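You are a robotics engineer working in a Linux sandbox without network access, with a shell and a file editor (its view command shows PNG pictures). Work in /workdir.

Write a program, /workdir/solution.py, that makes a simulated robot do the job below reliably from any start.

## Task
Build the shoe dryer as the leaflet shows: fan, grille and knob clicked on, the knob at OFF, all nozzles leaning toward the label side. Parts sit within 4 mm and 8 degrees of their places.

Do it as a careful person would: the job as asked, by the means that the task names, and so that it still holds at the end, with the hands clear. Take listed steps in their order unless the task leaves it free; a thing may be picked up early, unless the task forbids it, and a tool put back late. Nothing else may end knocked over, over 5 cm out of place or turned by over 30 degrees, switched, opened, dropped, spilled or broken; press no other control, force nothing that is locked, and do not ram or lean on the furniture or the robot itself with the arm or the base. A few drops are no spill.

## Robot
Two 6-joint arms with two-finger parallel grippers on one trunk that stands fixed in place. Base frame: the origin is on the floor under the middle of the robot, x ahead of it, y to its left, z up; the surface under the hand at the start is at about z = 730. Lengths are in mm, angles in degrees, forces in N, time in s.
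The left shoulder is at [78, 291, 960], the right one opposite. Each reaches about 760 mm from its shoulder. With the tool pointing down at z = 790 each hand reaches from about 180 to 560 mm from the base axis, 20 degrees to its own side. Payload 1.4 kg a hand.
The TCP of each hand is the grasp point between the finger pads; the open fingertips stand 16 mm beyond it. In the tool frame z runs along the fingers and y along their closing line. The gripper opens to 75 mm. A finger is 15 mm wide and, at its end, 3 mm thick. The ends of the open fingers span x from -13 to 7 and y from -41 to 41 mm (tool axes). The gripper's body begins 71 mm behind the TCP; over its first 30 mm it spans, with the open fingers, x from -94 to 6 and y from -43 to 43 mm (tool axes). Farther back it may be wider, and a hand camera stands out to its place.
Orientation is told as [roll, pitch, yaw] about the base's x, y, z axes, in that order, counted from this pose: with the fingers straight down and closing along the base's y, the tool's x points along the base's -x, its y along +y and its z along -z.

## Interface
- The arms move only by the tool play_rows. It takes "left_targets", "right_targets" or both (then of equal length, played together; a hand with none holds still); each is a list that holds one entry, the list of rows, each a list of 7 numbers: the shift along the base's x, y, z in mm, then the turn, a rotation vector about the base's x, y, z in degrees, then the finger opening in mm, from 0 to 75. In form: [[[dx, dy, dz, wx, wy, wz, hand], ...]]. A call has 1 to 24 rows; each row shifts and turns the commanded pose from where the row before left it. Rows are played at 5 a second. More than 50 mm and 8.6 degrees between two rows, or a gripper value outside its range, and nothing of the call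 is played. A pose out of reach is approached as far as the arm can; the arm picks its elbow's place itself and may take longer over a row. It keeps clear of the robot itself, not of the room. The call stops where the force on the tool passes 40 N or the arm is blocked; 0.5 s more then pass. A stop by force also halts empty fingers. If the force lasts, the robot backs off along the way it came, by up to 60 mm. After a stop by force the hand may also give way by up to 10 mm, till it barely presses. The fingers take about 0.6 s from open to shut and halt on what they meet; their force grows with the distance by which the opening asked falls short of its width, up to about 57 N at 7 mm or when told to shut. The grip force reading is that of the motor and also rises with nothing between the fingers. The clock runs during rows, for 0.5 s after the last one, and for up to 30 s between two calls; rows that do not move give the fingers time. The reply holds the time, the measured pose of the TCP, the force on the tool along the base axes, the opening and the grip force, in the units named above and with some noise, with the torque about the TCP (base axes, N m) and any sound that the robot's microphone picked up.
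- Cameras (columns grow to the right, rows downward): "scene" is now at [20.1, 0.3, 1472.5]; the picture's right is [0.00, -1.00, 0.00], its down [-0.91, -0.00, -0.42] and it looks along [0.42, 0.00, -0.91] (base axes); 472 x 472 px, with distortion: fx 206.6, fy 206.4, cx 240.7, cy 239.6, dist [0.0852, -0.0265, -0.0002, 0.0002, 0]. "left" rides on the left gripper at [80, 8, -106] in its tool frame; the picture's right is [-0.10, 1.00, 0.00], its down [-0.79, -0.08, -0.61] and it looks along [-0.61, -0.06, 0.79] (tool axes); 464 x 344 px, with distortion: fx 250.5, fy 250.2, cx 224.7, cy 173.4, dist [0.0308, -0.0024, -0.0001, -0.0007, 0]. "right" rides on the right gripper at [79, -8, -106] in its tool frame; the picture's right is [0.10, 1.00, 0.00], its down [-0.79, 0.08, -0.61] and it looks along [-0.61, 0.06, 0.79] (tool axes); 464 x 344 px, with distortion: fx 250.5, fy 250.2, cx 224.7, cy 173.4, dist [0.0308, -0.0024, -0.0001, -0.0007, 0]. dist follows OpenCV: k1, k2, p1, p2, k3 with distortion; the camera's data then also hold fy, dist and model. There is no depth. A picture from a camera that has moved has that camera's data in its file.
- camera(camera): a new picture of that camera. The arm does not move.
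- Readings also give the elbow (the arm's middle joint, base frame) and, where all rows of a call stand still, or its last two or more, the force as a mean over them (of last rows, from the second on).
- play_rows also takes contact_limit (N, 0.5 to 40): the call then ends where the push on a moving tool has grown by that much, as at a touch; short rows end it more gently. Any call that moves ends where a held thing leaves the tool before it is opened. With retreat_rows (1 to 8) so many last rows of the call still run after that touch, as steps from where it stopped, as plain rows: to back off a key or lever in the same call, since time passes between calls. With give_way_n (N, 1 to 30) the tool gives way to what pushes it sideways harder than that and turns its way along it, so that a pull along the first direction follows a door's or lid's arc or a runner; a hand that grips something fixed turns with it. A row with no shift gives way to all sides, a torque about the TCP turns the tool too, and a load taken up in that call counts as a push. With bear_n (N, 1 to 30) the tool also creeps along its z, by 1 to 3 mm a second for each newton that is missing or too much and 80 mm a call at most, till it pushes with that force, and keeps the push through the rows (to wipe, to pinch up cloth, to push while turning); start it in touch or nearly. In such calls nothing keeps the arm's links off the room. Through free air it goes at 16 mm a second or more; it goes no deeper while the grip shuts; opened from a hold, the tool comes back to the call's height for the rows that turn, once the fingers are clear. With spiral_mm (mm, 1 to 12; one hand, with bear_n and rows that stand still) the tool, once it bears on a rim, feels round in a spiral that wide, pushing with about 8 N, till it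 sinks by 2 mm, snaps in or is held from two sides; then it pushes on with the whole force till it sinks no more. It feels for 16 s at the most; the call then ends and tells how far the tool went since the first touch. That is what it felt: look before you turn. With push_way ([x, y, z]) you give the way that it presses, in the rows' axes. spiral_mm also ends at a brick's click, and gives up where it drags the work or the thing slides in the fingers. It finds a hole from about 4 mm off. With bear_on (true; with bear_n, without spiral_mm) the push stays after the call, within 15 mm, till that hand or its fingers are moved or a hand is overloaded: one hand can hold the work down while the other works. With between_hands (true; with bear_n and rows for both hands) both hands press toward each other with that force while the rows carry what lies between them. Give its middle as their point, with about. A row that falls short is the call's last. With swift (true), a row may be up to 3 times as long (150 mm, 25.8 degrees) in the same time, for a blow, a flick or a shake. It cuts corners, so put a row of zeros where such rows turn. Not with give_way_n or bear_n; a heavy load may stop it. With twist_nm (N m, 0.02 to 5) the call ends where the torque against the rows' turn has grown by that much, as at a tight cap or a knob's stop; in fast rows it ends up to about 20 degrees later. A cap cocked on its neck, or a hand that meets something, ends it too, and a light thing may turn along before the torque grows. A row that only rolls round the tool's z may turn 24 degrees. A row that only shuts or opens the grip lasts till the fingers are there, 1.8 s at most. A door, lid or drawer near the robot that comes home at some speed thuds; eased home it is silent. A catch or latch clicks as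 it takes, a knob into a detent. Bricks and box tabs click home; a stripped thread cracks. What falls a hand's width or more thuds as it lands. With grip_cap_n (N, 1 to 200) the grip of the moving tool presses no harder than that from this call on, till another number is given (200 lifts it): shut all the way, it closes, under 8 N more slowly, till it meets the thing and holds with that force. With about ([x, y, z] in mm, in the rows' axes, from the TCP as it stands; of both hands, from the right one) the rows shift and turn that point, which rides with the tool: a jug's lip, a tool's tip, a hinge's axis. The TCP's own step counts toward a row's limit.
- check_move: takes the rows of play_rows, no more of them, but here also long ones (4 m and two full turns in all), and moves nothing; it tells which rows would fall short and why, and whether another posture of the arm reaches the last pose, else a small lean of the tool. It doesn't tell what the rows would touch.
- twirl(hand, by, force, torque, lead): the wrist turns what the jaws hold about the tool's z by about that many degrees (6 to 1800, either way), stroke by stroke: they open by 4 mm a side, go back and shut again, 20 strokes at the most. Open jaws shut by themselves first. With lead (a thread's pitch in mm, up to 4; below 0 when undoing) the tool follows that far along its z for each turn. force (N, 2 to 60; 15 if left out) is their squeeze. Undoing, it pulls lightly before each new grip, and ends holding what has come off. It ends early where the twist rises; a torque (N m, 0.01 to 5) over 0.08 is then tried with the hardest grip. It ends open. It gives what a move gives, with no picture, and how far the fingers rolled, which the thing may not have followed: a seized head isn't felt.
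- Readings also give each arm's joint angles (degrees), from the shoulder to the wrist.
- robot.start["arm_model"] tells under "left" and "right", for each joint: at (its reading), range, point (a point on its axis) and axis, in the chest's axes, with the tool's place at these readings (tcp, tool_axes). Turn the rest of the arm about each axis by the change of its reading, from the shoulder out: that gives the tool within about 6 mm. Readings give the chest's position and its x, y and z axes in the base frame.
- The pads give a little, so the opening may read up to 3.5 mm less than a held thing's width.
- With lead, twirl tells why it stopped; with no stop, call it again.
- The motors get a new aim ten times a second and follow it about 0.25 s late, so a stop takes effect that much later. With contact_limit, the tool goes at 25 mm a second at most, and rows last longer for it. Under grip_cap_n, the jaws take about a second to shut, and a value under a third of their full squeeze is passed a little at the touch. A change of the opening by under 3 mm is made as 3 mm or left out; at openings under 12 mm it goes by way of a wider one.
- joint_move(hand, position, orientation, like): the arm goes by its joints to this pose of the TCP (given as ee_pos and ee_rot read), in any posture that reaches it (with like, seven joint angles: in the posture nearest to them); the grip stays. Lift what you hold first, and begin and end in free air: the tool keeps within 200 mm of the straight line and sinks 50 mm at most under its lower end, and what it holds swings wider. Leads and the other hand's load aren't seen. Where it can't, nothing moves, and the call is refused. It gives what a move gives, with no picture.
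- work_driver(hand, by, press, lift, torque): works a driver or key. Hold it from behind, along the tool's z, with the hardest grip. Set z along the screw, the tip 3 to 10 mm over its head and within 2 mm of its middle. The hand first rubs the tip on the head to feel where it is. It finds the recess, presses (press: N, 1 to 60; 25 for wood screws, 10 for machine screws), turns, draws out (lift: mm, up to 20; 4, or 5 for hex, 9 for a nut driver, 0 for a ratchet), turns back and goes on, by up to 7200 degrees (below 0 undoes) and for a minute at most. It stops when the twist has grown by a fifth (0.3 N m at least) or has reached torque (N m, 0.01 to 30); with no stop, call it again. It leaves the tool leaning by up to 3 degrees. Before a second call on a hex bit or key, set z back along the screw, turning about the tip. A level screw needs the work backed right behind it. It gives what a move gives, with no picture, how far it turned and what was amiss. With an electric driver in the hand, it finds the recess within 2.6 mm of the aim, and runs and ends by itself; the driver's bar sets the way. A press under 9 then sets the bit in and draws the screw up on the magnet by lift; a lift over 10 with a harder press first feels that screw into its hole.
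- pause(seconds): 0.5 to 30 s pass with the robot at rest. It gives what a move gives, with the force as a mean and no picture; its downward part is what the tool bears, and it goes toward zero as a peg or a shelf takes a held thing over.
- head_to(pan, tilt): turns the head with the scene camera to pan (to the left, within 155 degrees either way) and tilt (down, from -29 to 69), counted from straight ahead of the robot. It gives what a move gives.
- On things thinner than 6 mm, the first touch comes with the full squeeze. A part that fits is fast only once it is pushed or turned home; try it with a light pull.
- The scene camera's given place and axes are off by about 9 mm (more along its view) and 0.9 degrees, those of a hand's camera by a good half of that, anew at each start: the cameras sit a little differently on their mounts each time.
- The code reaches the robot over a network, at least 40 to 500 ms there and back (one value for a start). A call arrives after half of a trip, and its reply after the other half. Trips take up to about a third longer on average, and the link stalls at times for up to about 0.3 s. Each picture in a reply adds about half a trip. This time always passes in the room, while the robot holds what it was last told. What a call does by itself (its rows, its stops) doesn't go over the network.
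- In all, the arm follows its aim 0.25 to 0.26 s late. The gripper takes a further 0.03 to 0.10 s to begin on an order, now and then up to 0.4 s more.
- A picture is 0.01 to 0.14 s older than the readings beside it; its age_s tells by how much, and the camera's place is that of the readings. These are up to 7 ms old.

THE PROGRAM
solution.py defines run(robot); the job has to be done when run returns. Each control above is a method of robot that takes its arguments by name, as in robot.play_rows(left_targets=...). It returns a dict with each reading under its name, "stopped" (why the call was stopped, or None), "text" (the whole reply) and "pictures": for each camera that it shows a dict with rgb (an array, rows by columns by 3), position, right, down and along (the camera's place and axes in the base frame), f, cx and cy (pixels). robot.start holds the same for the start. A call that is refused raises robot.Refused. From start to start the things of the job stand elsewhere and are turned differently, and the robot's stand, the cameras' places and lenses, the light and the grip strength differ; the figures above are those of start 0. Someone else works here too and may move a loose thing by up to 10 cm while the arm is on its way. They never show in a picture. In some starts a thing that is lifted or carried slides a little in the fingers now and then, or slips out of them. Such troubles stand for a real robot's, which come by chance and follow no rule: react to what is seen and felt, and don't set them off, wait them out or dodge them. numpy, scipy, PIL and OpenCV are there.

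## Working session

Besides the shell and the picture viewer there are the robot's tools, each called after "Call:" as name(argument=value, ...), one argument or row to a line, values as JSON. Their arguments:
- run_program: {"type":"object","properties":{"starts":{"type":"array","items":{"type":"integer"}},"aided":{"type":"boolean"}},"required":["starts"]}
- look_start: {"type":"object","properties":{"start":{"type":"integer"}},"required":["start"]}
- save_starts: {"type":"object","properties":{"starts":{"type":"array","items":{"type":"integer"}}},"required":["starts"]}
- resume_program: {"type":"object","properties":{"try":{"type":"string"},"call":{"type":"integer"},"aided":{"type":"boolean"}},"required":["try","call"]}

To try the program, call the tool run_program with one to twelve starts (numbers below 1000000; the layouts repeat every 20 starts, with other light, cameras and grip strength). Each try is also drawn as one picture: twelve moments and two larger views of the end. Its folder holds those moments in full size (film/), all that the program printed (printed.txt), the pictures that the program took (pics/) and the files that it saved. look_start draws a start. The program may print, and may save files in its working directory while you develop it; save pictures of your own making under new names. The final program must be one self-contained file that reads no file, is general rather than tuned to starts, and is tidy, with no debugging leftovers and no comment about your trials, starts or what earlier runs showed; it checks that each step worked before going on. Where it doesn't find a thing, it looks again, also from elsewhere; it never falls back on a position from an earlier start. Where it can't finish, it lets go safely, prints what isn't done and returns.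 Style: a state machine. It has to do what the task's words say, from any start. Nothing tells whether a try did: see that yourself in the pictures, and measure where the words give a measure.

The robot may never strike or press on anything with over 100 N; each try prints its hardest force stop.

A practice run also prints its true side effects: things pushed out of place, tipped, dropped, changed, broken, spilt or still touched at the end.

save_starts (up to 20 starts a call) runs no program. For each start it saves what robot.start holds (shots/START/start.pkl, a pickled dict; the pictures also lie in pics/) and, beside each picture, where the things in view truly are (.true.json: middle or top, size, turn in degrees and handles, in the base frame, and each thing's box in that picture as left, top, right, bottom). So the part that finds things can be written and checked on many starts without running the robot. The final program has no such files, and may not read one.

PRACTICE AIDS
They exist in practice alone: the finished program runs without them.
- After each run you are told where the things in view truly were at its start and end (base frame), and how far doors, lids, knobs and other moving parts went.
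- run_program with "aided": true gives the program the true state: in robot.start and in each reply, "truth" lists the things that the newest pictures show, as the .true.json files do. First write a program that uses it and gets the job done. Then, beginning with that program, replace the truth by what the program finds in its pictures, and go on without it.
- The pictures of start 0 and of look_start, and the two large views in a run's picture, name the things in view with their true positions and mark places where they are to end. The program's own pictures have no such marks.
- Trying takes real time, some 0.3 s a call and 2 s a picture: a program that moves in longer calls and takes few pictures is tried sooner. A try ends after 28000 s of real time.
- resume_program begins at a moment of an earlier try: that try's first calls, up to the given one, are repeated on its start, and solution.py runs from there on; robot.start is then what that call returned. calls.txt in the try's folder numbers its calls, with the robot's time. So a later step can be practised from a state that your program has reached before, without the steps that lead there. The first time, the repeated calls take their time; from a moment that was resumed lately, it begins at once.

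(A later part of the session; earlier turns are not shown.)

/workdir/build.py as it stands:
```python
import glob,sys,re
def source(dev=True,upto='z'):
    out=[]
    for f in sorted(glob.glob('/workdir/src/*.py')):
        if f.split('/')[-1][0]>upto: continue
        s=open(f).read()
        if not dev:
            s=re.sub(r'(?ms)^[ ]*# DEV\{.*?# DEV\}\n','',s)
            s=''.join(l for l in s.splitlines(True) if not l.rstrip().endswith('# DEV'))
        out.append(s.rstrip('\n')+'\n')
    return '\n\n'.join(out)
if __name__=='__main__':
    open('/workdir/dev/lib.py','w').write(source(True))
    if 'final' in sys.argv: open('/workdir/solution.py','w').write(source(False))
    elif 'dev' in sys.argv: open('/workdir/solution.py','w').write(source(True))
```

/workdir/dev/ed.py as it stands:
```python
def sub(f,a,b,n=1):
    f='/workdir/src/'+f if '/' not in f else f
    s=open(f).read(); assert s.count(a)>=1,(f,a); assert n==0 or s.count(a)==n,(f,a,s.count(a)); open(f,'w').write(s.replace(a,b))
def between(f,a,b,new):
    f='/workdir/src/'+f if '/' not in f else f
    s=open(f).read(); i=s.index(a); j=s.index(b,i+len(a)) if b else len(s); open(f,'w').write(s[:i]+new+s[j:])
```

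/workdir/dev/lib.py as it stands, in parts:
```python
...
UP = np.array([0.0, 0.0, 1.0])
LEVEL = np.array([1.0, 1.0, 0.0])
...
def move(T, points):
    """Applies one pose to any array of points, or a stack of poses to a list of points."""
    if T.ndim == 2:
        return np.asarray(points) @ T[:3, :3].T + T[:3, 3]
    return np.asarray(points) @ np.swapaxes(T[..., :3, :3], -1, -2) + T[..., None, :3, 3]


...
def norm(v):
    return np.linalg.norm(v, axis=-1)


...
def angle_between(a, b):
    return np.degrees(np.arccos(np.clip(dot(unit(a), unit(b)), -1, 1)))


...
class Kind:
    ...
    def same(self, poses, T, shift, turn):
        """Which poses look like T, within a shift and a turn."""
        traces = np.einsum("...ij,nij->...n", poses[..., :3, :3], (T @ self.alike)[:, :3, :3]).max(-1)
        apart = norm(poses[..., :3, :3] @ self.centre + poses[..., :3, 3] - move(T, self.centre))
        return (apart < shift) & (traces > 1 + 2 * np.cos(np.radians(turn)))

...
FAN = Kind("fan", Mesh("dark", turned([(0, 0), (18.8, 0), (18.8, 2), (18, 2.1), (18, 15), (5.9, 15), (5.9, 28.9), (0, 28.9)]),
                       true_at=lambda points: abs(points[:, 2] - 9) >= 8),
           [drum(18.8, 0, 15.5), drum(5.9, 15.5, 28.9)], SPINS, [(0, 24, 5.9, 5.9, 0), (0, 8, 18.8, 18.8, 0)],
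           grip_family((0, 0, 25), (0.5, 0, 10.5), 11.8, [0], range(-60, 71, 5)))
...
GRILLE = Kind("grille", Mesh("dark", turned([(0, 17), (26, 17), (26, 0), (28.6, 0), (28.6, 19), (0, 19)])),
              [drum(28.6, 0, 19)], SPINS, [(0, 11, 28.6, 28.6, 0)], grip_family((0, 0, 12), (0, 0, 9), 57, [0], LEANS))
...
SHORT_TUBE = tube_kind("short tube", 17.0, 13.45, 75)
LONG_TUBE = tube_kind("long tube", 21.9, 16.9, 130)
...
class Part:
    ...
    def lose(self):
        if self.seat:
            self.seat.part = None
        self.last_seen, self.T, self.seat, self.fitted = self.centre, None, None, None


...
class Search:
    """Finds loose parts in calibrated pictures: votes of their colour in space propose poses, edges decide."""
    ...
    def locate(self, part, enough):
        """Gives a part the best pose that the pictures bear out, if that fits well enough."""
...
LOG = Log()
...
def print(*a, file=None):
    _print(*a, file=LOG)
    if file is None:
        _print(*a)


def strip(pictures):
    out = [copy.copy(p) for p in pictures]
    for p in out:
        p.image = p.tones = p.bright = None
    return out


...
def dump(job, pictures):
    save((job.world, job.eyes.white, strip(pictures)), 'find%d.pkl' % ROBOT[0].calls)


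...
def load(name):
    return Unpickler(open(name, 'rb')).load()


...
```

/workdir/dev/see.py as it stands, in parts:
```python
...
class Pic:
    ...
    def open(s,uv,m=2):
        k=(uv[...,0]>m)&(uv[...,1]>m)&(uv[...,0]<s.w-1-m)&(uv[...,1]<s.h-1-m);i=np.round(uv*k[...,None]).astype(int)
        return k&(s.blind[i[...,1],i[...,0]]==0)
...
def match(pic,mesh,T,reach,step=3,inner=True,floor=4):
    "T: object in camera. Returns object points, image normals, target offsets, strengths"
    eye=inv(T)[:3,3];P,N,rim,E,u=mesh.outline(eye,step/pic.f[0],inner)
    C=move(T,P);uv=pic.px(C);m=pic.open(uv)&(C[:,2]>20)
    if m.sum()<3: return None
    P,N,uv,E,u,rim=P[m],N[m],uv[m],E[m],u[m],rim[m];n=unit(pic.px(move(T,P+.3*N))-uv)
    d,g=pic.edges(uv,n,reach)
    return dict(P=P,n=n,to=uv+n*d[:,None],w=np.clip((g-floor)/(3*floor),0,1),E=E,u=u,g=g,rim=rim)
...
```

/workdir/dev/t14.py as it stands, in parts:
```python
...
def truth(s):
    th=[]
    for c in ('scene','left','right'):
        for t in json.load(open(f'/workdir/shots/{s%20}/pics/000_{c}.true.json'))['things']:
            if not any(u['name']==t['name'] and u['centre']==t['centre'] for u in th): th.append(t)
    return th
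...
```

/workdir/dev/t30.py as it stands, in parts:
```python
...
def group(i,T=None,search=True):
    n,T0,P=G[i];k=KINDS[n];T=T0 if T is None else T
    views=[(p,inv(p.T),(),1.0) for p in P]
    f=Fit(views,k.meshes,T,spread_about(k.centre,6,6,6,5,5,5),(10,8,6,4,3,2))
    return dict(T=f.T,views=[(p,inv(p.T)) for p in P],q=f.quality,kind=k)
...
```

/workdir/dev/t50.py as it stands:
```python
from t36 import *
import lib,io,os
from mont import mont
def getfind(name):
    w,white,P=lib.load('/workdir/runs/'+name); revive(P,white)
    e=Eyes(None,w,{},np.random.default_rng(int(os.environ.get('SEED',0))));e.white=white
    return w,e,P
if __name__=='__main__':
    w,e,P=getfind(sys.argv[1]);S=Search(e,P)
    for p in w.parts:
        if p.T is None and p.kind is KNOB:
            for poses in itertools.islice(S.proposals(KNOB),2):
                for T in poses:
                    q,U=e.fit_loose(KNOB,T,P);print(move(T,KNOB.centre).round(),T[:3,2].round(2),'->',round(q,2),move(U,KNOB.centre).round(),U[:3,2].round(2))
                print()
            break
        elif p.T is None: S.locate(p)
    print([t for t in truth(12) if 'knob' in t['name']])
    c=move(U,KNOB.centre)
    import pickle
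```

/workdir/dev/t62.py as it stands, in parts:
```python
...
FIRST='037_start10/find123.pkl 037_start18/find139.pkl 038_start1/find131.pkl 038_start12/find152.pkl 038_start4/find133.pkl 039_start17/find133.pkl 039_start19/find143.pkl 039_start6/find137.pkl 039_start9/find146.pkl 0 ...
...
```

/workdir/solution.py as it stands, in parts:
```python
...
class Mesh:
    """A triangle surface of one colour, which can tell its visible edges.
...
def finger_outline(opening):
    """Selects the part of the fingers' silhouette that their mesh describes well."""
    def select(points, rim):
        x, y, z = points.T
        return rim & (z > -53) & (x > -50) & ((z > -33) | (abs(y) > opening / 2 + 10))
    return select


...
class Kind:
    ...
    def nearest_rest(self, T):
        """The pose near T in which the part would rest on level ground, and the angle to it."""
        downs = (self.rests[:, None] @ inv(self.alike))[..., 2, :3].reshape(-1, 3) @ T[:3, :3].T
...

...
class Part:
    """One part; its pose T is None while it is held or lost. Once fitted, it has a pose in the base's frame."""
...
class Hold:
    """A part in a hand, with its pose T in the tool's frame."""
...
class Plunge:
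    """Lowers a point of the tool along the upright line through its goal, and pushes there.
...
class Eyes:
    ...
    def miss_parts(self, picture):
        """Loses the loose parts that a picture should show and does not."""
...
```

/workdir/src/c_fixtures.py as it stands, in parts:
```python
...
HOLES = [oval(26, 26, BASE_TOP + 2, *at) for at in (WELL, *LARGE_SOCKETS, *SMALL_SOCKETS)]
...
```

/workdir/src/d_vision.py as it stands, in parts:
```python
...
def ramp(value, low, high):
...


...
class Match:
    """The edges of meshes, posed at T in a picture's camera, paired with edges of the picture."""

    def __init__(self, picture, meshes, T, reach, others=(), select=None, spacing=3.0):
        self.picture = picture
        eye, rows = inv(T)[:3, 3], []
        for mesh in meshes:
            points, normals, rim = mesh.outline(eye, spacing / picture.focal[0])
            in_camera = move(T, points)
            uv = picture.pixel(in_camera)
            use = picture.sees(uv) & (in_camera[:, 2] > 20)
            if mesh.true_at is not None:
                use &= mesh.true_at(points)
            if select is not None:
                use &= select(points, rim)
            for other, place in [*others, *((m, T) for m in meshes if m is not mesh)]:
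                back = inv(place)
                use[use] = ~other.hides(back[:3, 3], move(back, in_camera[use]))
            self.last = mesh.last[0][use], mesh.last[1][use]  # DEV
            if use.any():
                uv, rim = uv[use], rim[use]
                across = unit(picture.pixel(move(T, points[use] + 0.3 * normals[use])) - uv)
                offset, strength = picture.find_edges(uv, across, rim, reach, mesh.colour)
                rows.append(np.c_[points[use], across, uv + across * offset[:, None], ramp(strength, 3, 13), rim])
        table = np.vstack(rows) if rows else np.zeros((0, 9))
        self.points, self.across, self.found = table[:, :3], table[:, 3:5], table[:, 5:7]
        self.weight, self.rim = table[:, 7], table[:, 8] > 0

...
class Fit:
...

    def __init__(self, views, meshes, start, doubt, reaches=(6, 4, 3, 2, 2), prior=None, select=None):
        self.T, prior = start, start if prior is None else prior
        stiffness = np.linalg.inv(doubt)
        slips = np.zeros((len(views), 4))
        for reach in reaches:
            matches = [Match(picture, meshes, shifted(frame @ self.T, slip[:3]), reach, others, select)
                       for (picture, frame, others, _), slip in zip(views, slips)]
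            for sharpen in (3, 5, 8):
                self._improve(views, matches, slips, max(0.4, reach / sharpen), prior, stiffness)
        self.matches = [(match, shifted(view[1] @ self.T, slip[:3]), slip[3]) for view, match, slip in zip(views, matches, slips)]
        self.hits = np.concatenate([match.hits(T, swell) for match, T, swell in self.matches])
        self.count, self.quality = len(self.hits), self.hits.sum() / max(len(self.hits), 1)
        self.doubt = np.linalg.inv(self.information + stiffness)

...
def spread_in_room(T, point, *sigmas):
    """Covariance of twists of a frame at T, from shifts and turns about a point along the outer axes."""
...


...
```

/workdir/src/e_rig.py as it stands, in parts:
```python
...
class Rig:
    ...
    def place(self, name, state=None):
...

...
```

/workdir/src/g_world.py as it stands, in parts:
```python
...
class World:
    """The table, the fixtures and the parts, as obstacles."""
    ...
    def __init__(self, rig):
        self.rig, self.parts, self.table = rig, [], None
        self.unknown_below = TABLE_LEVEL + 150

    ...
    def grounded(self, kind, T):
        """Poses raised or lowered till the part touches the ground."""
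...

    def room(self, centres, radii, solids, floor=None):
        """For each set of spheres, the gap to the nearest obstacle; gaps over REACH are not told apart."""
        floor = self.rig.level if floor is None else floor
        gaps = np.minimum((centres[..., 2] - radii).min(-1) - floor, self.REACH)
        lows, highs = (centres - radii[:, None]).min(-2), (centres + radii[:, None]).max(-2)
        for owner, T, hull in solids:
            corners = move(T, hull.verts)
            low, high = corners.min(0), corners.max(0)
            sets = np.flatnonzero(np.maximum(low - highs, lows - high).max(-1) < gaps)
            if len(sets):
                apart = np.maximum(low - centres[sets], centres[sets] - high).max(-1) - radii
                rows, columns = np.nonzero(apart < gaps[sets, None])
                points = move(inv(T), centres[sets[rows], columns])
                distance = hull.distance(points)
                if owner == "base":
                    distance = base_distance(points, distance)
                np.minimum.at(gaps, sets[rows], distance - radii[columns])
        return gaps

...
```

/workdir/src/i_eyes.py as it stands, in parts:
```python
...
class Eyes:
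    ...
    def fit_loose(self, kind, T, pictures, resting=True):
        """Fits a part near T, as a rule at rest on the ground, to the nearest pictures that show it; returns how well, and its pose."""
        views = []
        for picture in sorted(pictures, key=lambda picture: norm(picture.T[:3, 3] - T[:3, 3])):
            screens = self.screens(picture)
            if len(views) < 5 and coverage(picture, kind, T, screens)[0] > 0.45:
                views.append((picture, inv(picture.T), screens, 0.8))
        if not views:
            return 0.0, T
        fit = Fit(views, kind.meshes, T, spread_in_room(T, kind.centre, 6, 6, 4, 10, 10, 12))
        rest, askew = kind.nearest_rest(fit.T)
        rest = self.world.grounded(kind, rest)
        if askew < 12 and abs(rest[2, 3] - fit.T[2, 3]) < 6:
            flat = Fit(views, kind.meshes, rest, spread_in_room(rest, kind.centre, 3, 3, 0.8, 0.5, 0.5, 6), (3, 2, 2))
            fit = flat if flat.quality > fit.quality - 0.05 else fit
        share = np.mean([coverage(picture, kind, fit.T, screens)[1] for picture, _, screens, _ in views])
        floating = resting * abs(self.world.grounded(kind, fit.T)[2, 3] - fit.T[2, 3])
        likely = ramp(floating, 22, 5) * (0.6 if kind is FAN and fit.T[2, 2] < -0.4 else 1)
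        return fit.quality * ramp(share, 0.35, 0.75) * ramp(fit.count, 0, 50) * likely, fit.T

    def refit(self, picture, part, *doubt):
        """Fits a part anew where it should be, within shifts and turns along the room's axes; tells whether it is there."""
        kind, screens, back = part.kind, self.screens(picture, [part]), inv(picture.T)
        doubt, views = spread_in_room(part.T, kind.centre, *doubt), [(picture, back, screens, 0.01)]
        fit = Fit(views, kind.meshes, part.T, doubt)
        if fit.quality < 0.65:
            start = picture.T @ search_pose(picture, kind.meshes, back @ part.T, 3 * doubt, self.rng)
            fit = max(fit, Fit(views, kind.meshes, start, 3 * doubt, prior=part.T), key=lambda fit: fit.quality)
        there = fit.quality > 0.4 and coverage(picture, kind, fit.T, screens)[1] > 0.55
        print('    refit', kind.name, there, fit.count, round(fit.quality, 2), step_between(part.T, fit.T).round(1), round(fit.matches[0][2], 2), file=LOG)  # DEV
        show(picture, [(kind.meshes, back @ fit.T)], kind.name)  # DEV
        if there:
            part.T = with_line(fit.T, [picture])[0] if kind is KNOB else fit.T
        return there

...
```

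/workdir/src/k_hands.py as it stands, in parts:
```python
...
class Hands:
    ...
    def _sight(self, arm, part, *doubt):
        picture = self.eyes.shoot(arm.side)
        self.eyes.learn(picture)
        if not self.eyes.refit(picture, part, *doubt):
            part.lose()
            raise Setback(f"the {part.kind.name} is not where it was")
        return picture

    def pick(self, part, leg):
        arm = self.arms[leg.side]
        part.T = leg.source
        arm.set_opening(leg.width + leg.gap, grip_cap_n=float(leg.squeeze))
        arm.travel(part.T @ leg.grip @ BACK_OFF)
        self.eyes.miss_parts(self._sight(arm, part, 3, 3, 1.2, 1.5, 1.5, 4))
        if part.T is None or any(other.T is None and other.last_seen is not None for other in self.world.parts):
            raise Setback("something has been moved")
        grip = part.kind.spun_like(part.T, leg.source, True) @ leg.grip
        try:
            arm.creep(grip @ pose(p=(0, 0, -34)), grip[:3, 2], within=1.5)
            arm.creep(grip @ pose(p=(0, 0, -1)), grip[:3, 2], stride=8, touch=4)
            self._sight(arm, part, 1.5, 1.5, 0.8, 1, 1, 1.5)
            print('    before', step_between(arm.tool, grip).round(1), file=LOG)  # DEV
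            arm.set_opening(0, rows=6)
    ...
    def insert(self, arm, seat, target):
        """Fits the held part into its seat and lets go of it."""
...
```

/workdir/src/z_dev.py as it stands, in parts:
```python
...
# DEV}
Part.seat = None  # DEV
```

View /workdir/v/a.png

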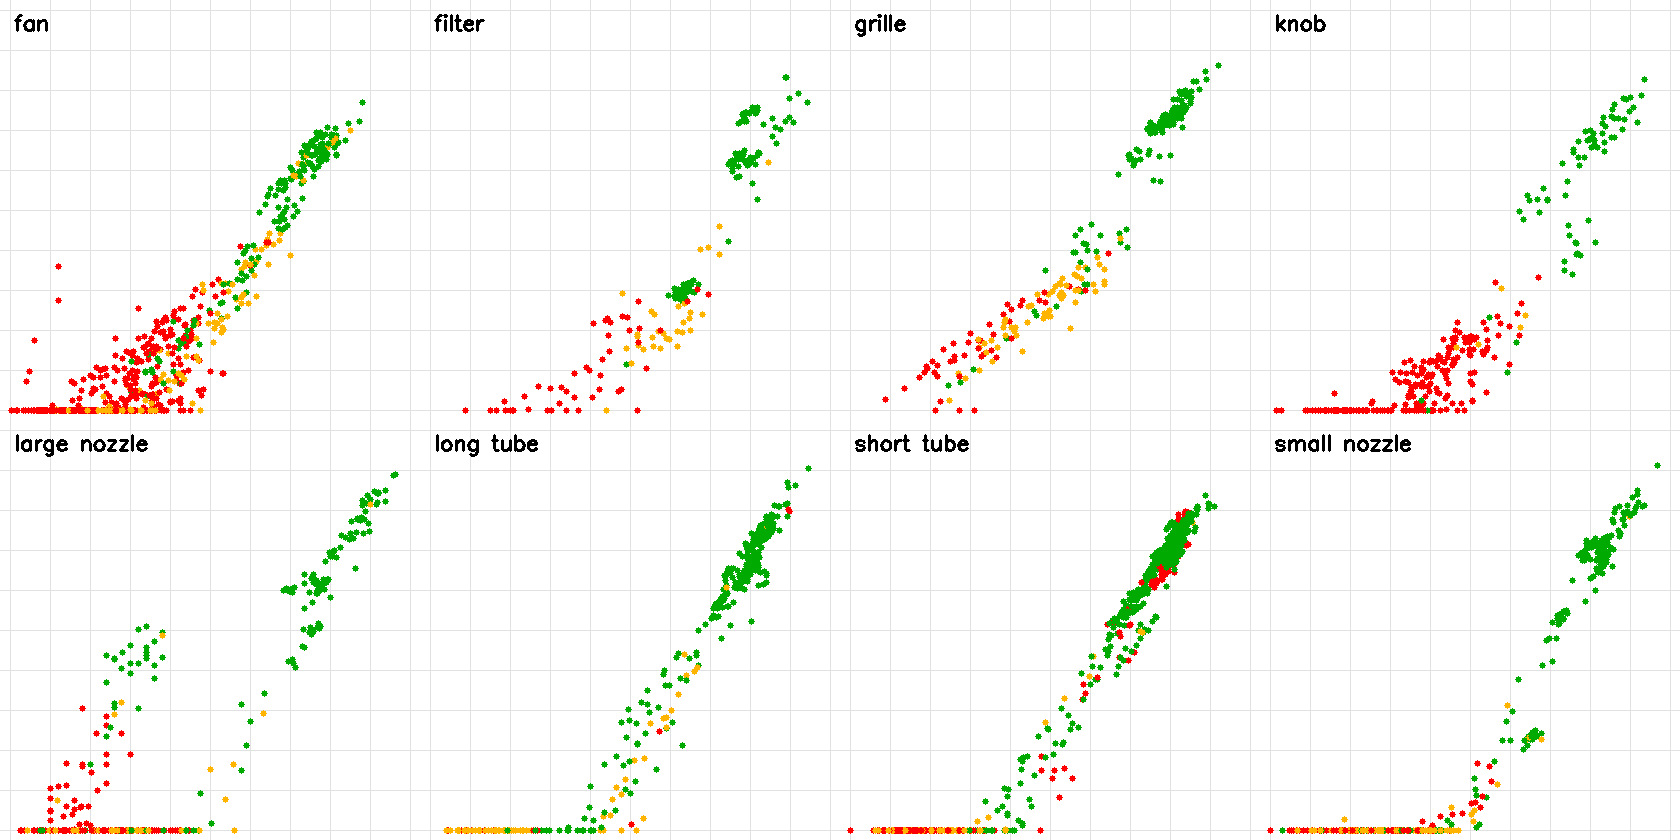

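```bash
cd /workdir/dev; cat > t63.py <<'E'
from t62 import *
import os
if os.environ.get('FULL'): FAN.meshes[0].true_at=None
class L:
    def write(s,t):
        if t.strip(): s.t=getattr(s,'t','')+t+' '
lib.LOG=L()
for a in (FIRST+['041_start22/find326.pkl'])[int(sys.argv[1])::2]:
    t=[t for t in truth(int(a.split('/')[0].split('start')[1])%20) if 'rotor' in t['name']]
    if not t: continue
    t=t[0];w,e,P=getfind(a)
    f=f'/tmp/fan_{a.replace("/","_")}'
    if os.path.exists(f): Ts=pickle.load(open(f,'rb'))
    else:
        S=Search(e,P)
        for p in w.parts:
            if p.T is None and p.kind in (LONG_TUBE,SHORT_TUBE,GRILLE): S.locate(p,.52)
        Ts=[p.T for p in w.parts];pickle.dump(Ts,open(f,'wb'))
    for p,T in zip(w.parts,Ts): p.T=T
    S=Search(e,P);p=next(p for p in w.parts if p.kind is FAN);lib.LOG.t='';S.locate(p,0)
    print(a,lib.LOG.t,(p.centre-t['centre']).round(),round(angle_between(p.T[:3,2],UP)),t['tilt'])
E
cat > b.sh <<'E'
s=$1; shift; (OMP_NUM_THREADS=1 python3 $s 0 "$@" > /tmp/o0.txt &  OMP_NUM_THREADS=1 python3 $s 1 "$@" > /tmp/o1.txt; wait); cat /tmp/o0.txt /tmp/o1.txt | sort | tr -s ' '
E
sh b.sh t63.py; echo; FULL=1 sh b.sh t63.py
```

```text
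037_start10/find123.pkl fan [0.81] [337. 48. 755.] [3. 1. 1.] 0 0
037_start18/find139.pkl fan [0.5, 0.78] [368. 321. 754.] [-1. -1. 0.] 0 0
038_start1/find131.pkl fan [0.81] [253. 395. 754.] [3. 2. 0.] 0 0
038_start12/find152.pkl fan [0.8] [316. 62. 755.] [-2. 2. 1.] 0 0
038_start4/find133.pkl fan [0.84] [281. 66. 754.] [1. 2. 0.] 0 0
039_start17/find133.pkl fan [0.68, 0.29, 0.24, 0.25] [307. 40. 751.] [-1. 1. -0.] 21 23
039_start19/find143.pkl fan [0.75] [398. 43. 754.] [2. 0. 0.] 2 0
039_start6/find137.pkl fan [0.76] [454. 466. 755.] [-3. 3. 1.] 2 0
039_start9/find146.pkl fan [0.74] [352. 384. 755.] [6. 1. 1.] 0 0
041_start20/find151.pkl fan [0.87] [294. 308. 755.] [1. 3. 1.] 0 0
041_start21/find127.pkl fan [0.88] [254. 395. 754.] [4. 2. 0.] 0 0
041_start22/find139.pkl fan [0.49, 0.13, 0.53, 0.21] [478. 44. 815.] [267. -60. 63.] 16 29
041_start22/find224.pkl fan [0.44, 0.17, 0.13] [222. 107. 754.] [11. 3. 2.] 15 29
041_start22/find259.pkl fan [0.41, 0.12] [215. 106. 750.] [ 4. 2. -2.] 29 29
041_start22/find326.pkl fan [0.39, 0.15, 0.6] [214. 106. 752.] [3. 2. 0.] 32 29
041_start23/find127.pkl fan [0.85] [350. 307. 755.] [7. 1. 1.] 0 0
041_start25/find136.pkl fan [0.44, 0.45, 0.17, 0.5] [374. 619. 752.] [-128. 439. -2.] 44 0
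041_start27/find135.pkl fan [0.46, 0.61, 0.17, 0.43] [417. 331. 755.] [ 4. -1. 1.] 0 0

037_start10/find123.pkl fan [0.74] [337. 48. 755.] [3. 1. 1.] 0 0
037_start18/find139.pkl fan [0.26, 0.77] [368. 321. 754.] [-1. -1. -0.] 0 0
038_start1/find131.pkl fan [0.67, 0.29, 0.23, 0.08] [253. 395. 754.] [3. 2. 0.] 0 0
038_start12/find152.pkl fan [0.72] [316. 62. 754.] [-2. 2. 0.] 0 0
038_start4/find133.pkl fan [0.78] [281. 66. 754.] [ 1. 2. -0.] 0 0
039_start17/find133.pkl fan [0.7] [308. 39. 750.] [-0. -0. -1.] 21 23
039_start19/find143.pkl fan [0.78] [398. 44. 754.] [ 2. 1. -0.] 0 0
039_start6/find137.pkl fan [0.66, 0.27, 0.14, 0.39] [455. 466. 755.] [-2. 3. 1.] 0 0
039_start9/find146.pkl fan [0.71] [352. 385. 755.] [6. 2. 1.] 0 0
041_start20/find151.pkl fan [0.74] [294. 308. 754.] [1. 3. 0.] 0 0
041_start21/find127.pkl fan [0.79] [254. 395. 754.] [4. 2. 0.] 0 0
041_start22/find139.pkl fan [0.53, 0.12, 0.16, 0.25] [216. 107. 751.] [ 5. 3. -1.] 29 29
041_start22/find224.pkl fan [0.53, 0.54, 0.23] [479. 42. 814.] [268. -62. 62.] 89 29
041_start22/find259.pkl fan [0.47, 0.2] [218. 106. 749.] [ 7. 2. -3.] 20 29
041_start22/find326.pkl fan [0.57, 0.44, 0.55] [215. 107. 751.] [ 4. 3. -1.] 29 29
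041_start23/find127.pkl fan [0.8] [348. 308. 753.] [ 5. 2. -1.] 8 0
041_start25/find136.pkl fan [0.55, 0.27, 0.2, 0.24] [506. 179. 752.] [ 4. -1. -2.] 4 0
041_start27/find135.pkl fan [0.29, 0.63, 0.16, 0.23] [416. 331. 754.] [ 3. -1. 0.] 0 0
```

```bash
cd /workdir/dev; grep -n "HOLES" ../src/c_fixtures.py; grep -n "Match(\|Fit(" ../src/e_rig.py ../src/c_fixtures.py; cat > /tmp/e1.py <<'E'
import sys; sys.path.insert(0,'/workdir/dev')
from ed import *
sub('d_vision.py','''    """The edges of meshes, posed at T in a picture's camera, paired with edges of the picture."""

    def __init__(self, picture, meshes, T, reach, others=(), select=None, spacing=3.0):''','''    """The edges of meshes, posed at T in a picture's camera, paired with edges of the picture.

    A rough match also uses the edges that a mesh only sketches.
    """

    def __init__(self, picture, meshes, T, reach, others=(), select=None, spacing=3.0, rough=False):''')
sub('d_vision.py','if mesh.true_at is not None:','if mesh.true_at is not None and not rough:')
sub('d_vision.py','prior=None, select=None):','prior=None, **options):')
sub('d_vision.py','reach, others, select)','reach, others, **options)')
sub('i_eyes.py','spread_in_room(T, kind.centre, 6, 6, 4, 10, 10, 12))','spread_in_room(T, kind.centre, 6, 6, 4, 10, 10, 12), rough=True)')
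sub('i_eyes.py','(3, 2, 2))','(3, 2, 2), rough=True)')
between('i_eyes.py','''        floating = resting *''','''    def refit(''','''        likely = self.world.likelihood(kind, fit.T) if resting else 1
        return fit.quality * ramp(share, 0.35, 0.75) * ramp(fit.count, 0, 50) * likely, fit.T

''')
sub('g_world.py','''    def room(self''','''    def likelihood(self, kind, T):
        """How likely a loose part is to lie so: hardly in the air, over a hole, on the fan's hub, or where it was looked for in vain."""
        holes = move(self.rig.place("base"), [hole.mean(0) for hole in HOLES])
        doubts = [0.5 * (norm((holes - move(T, kind.centre)) * LEVEL).min() < 14), 0.4 * (kind is FAN and T[2, 2] < -0.4),
                  0.2 * any(other is kind and kind.same(T, place, 8, 20) for other, place in self.refuted)]
        return ramp(abs(self.grounded(kind, T)[2, 3] - T[2, 3]), 22, 5) * np.prod(1 - np.array(doubts))

    def room(self''')
sub('g_world.py','self.rig, self.parts, self.table = rig, [], None','self.rig, self.parts, self.table, self.refuted = rig, [], None, []')
sub('k_hands.py','''        if not self.eyes.refit(picture, part, *doubt):
            part.lose()''','''        if not self.eyes.refit(picture, part, *doubt):
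            self.world.refuted.append((part.kind, part.T))
            part.lose()''')
sub('z_dev.py','Part.seat = None  # DEV','Part.seat, World.refuted = None, []  # DEV')
E
python3 /tmp/e1.py; cd ..; python3 build.py; cd dev; sh b.sh t63.py | grep -E "start2[257]|start17"
```

```text
117:HOLES = [oval(26, 26, BASE_TOP + 2, *at) for at in (WELL, *LARGE_SOCKETS, *SMALL_SOCKETS)]
../src/e_rig.py:117:        fit = Fit([(picture, np.eye(4), (), 0.03) for picture in bare], fingers, start, doubt,
../src/e_rig.py:141:        sample = Match(picture, meshes[:1], T, 2, others, spacing=6)
../src/e_rig.py:149:        fit = Fit([(picture, np.eye(4), others, 0.01)], meshes, start, doubt, (6, 4, 3, 2, 2), T)
039_start17/find133.pkl fan [0.7] [308. 39. 750.] [-0. -0. -1.] 21 23
041_start22/find139.pkl fan [0.53, 0.12, 0.08, 0.25] [216. 107. 751.] [ 5. 3. -1.] 29 29
041_start22/find224.pkl fan [0.53, 0.18, 0.17] [218. 105. 749.] [ 7. 1. -3.] 20 29
041_start22/find259.pkl fan [0.47, 0.2] [218. 106. 749.] [ 7. 2. -3.] 20 29
041_start22/find326.pkl fan [0.57, 0.17, 0.55] [215. 107. 751.] [ 4. 3. -1.] 29 29
041_start25/find136.pkl fan [0.55, 0.15, 0.2, 0.24] [506. 179. 752.] [ 4. -1. -2.] 4 0
041_start27/find135.pkl fan [0.14, 0.63, 0.16, 0.21] [416. 331. 754.] [ 3. -1. 0.] 0 0
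```

```bash
cd /workdir; sed -n 117,118p src/e_rig.py; grep -h "seated knob" runs/03[4-9]*/printed.txt runs/04*/printed.txt; grep -h -E "seated" runs/039*/printed.txt runs/041*/printed.txt | python3 -c "
import sys,re,numpy as np,collections
D=collections.defaultdict(list)
for l in sys.stdin:
    k=re.match(r'\s*seated ([a-z ]+) \[',l).group(1);a,b=[np.array(x.split(),float) for x in re.findall(r'\[([^\]]*)\]',l)];D[k].append((np.linalg.norm(a*(1,1,.75)),np.linalg.norm(b)))
for k,v in D.items(): v=np.array(v);print(k,len(v),np.sort(v[:,0])[-4:].round(1),np.sort(v[:,1])[-4:].round(1))
"
```

```text
        fit = Fit([(picture, np.eye(4), (), 0.03) for picture in bare], fingers, start, doubt,
                  (6, 4, 3, 2), told, finger_outline(opening))
   seated knob [-1.   0.6 -3.1] [ 0.2 -0.1 -2.5]
   seated knob [ 0.2  0.3 -0.3] [0.3 0.6 1.3]
   seated knob [-0.3  0.2 -1. ] [0.3 0.4 1. ]
   seated knob [-0.1  0.6 -1.4] [1.  0.3 0.3]
   seated knob [-0.3  0.1 -0.7] [ 0.4 -0.  -2.6]
   seated knob [-0.1  0.3 -0.8] [ 0.4  0.8 -1.5]
   seated knob [-0.   0.3 -0.9] [0.5 0.4 0. ]
   seated knob [ 0.5  0.4 -2. ] [ 0.1 -0.1 -0.2]
   seated knob [ 0.1  0.4 -0.5] [ 0.3 -0.8  0.1]
   seated knob [-0.   0.2 -0.9] [ 0.3 -0.3  0. ]
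   seated knob [-0.4  1.  -1.3] [-0.9 -0.1 -1.5]
   seated knob [-1.   1.2 -1.3] [ 0.2 -0.4 -2.5]
   seated knob [-0.5 -0.2 -1.5] [0.6 0.5 0.2]
fan 9 [1.9 2.5 2.6 3. ] [0.4 0.5 0.5 0.6]
filter 9 [2.1 2.3 2.8 2.8] [0.9 1.  1.1 1.2]
grille 9 [0.7 0.9 1.2 1.3] [0.9 1.  1.3 1.3]
knob 9 [1.2 1.5 1.6 1.8] [1.7 1.8 2.5 2.6]
long tube 18 [1.7 1.8 2.  2.3] [0.6 0.7 0.8 1.1]
short tube 19 [2.  2.5 2.6 5.6] [1.  1.1 1.1 1.1]
small nozzle 22 [4.4 4.4 4.9 6.9] [4.6 4.7 6.6 7.7]
large nozzle 15 [1.7 1.8 2.  2.6] [0.9 1.  1.1 2.1]
```

```bash
cd /workdir/dev; cat > /tmp/e1.py <<'E'
import sys; sys.path.insert(0,'/workdir/dev')
from ed import *
sub('e_rig.py','told, finger_outline(opening))','told, select=finger_outline(opening))')
sub('k_hands.py','''        self.eyes.miss_parts(self._sight(arm, part, 3, 3, 1.2, 1.5, 1.5, 4))
''','''        tilt = 5 if part.kind.nearest_rest(part.T)[1] > 3 else 1.5
        self.eyes.miss_parts(self._sight(arm, part, 3, 3, 1.2, tilt, tilt, 4))
''')
E
python3 /tmp/e1.py; cd ..; echo 30 > dev/setbacks.txt; python3 build.py dev; python3 -c "import pyflakes" 2>&1; python3 -m pyflakes solution.py | head
```

```text
Traceback (most recent call last):
  File "<string>", line 1, in <module>
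    import pyflakes
ModuleNotFoundError: No module named 'pyflakes'
python3.13: No module named pyflakes
```

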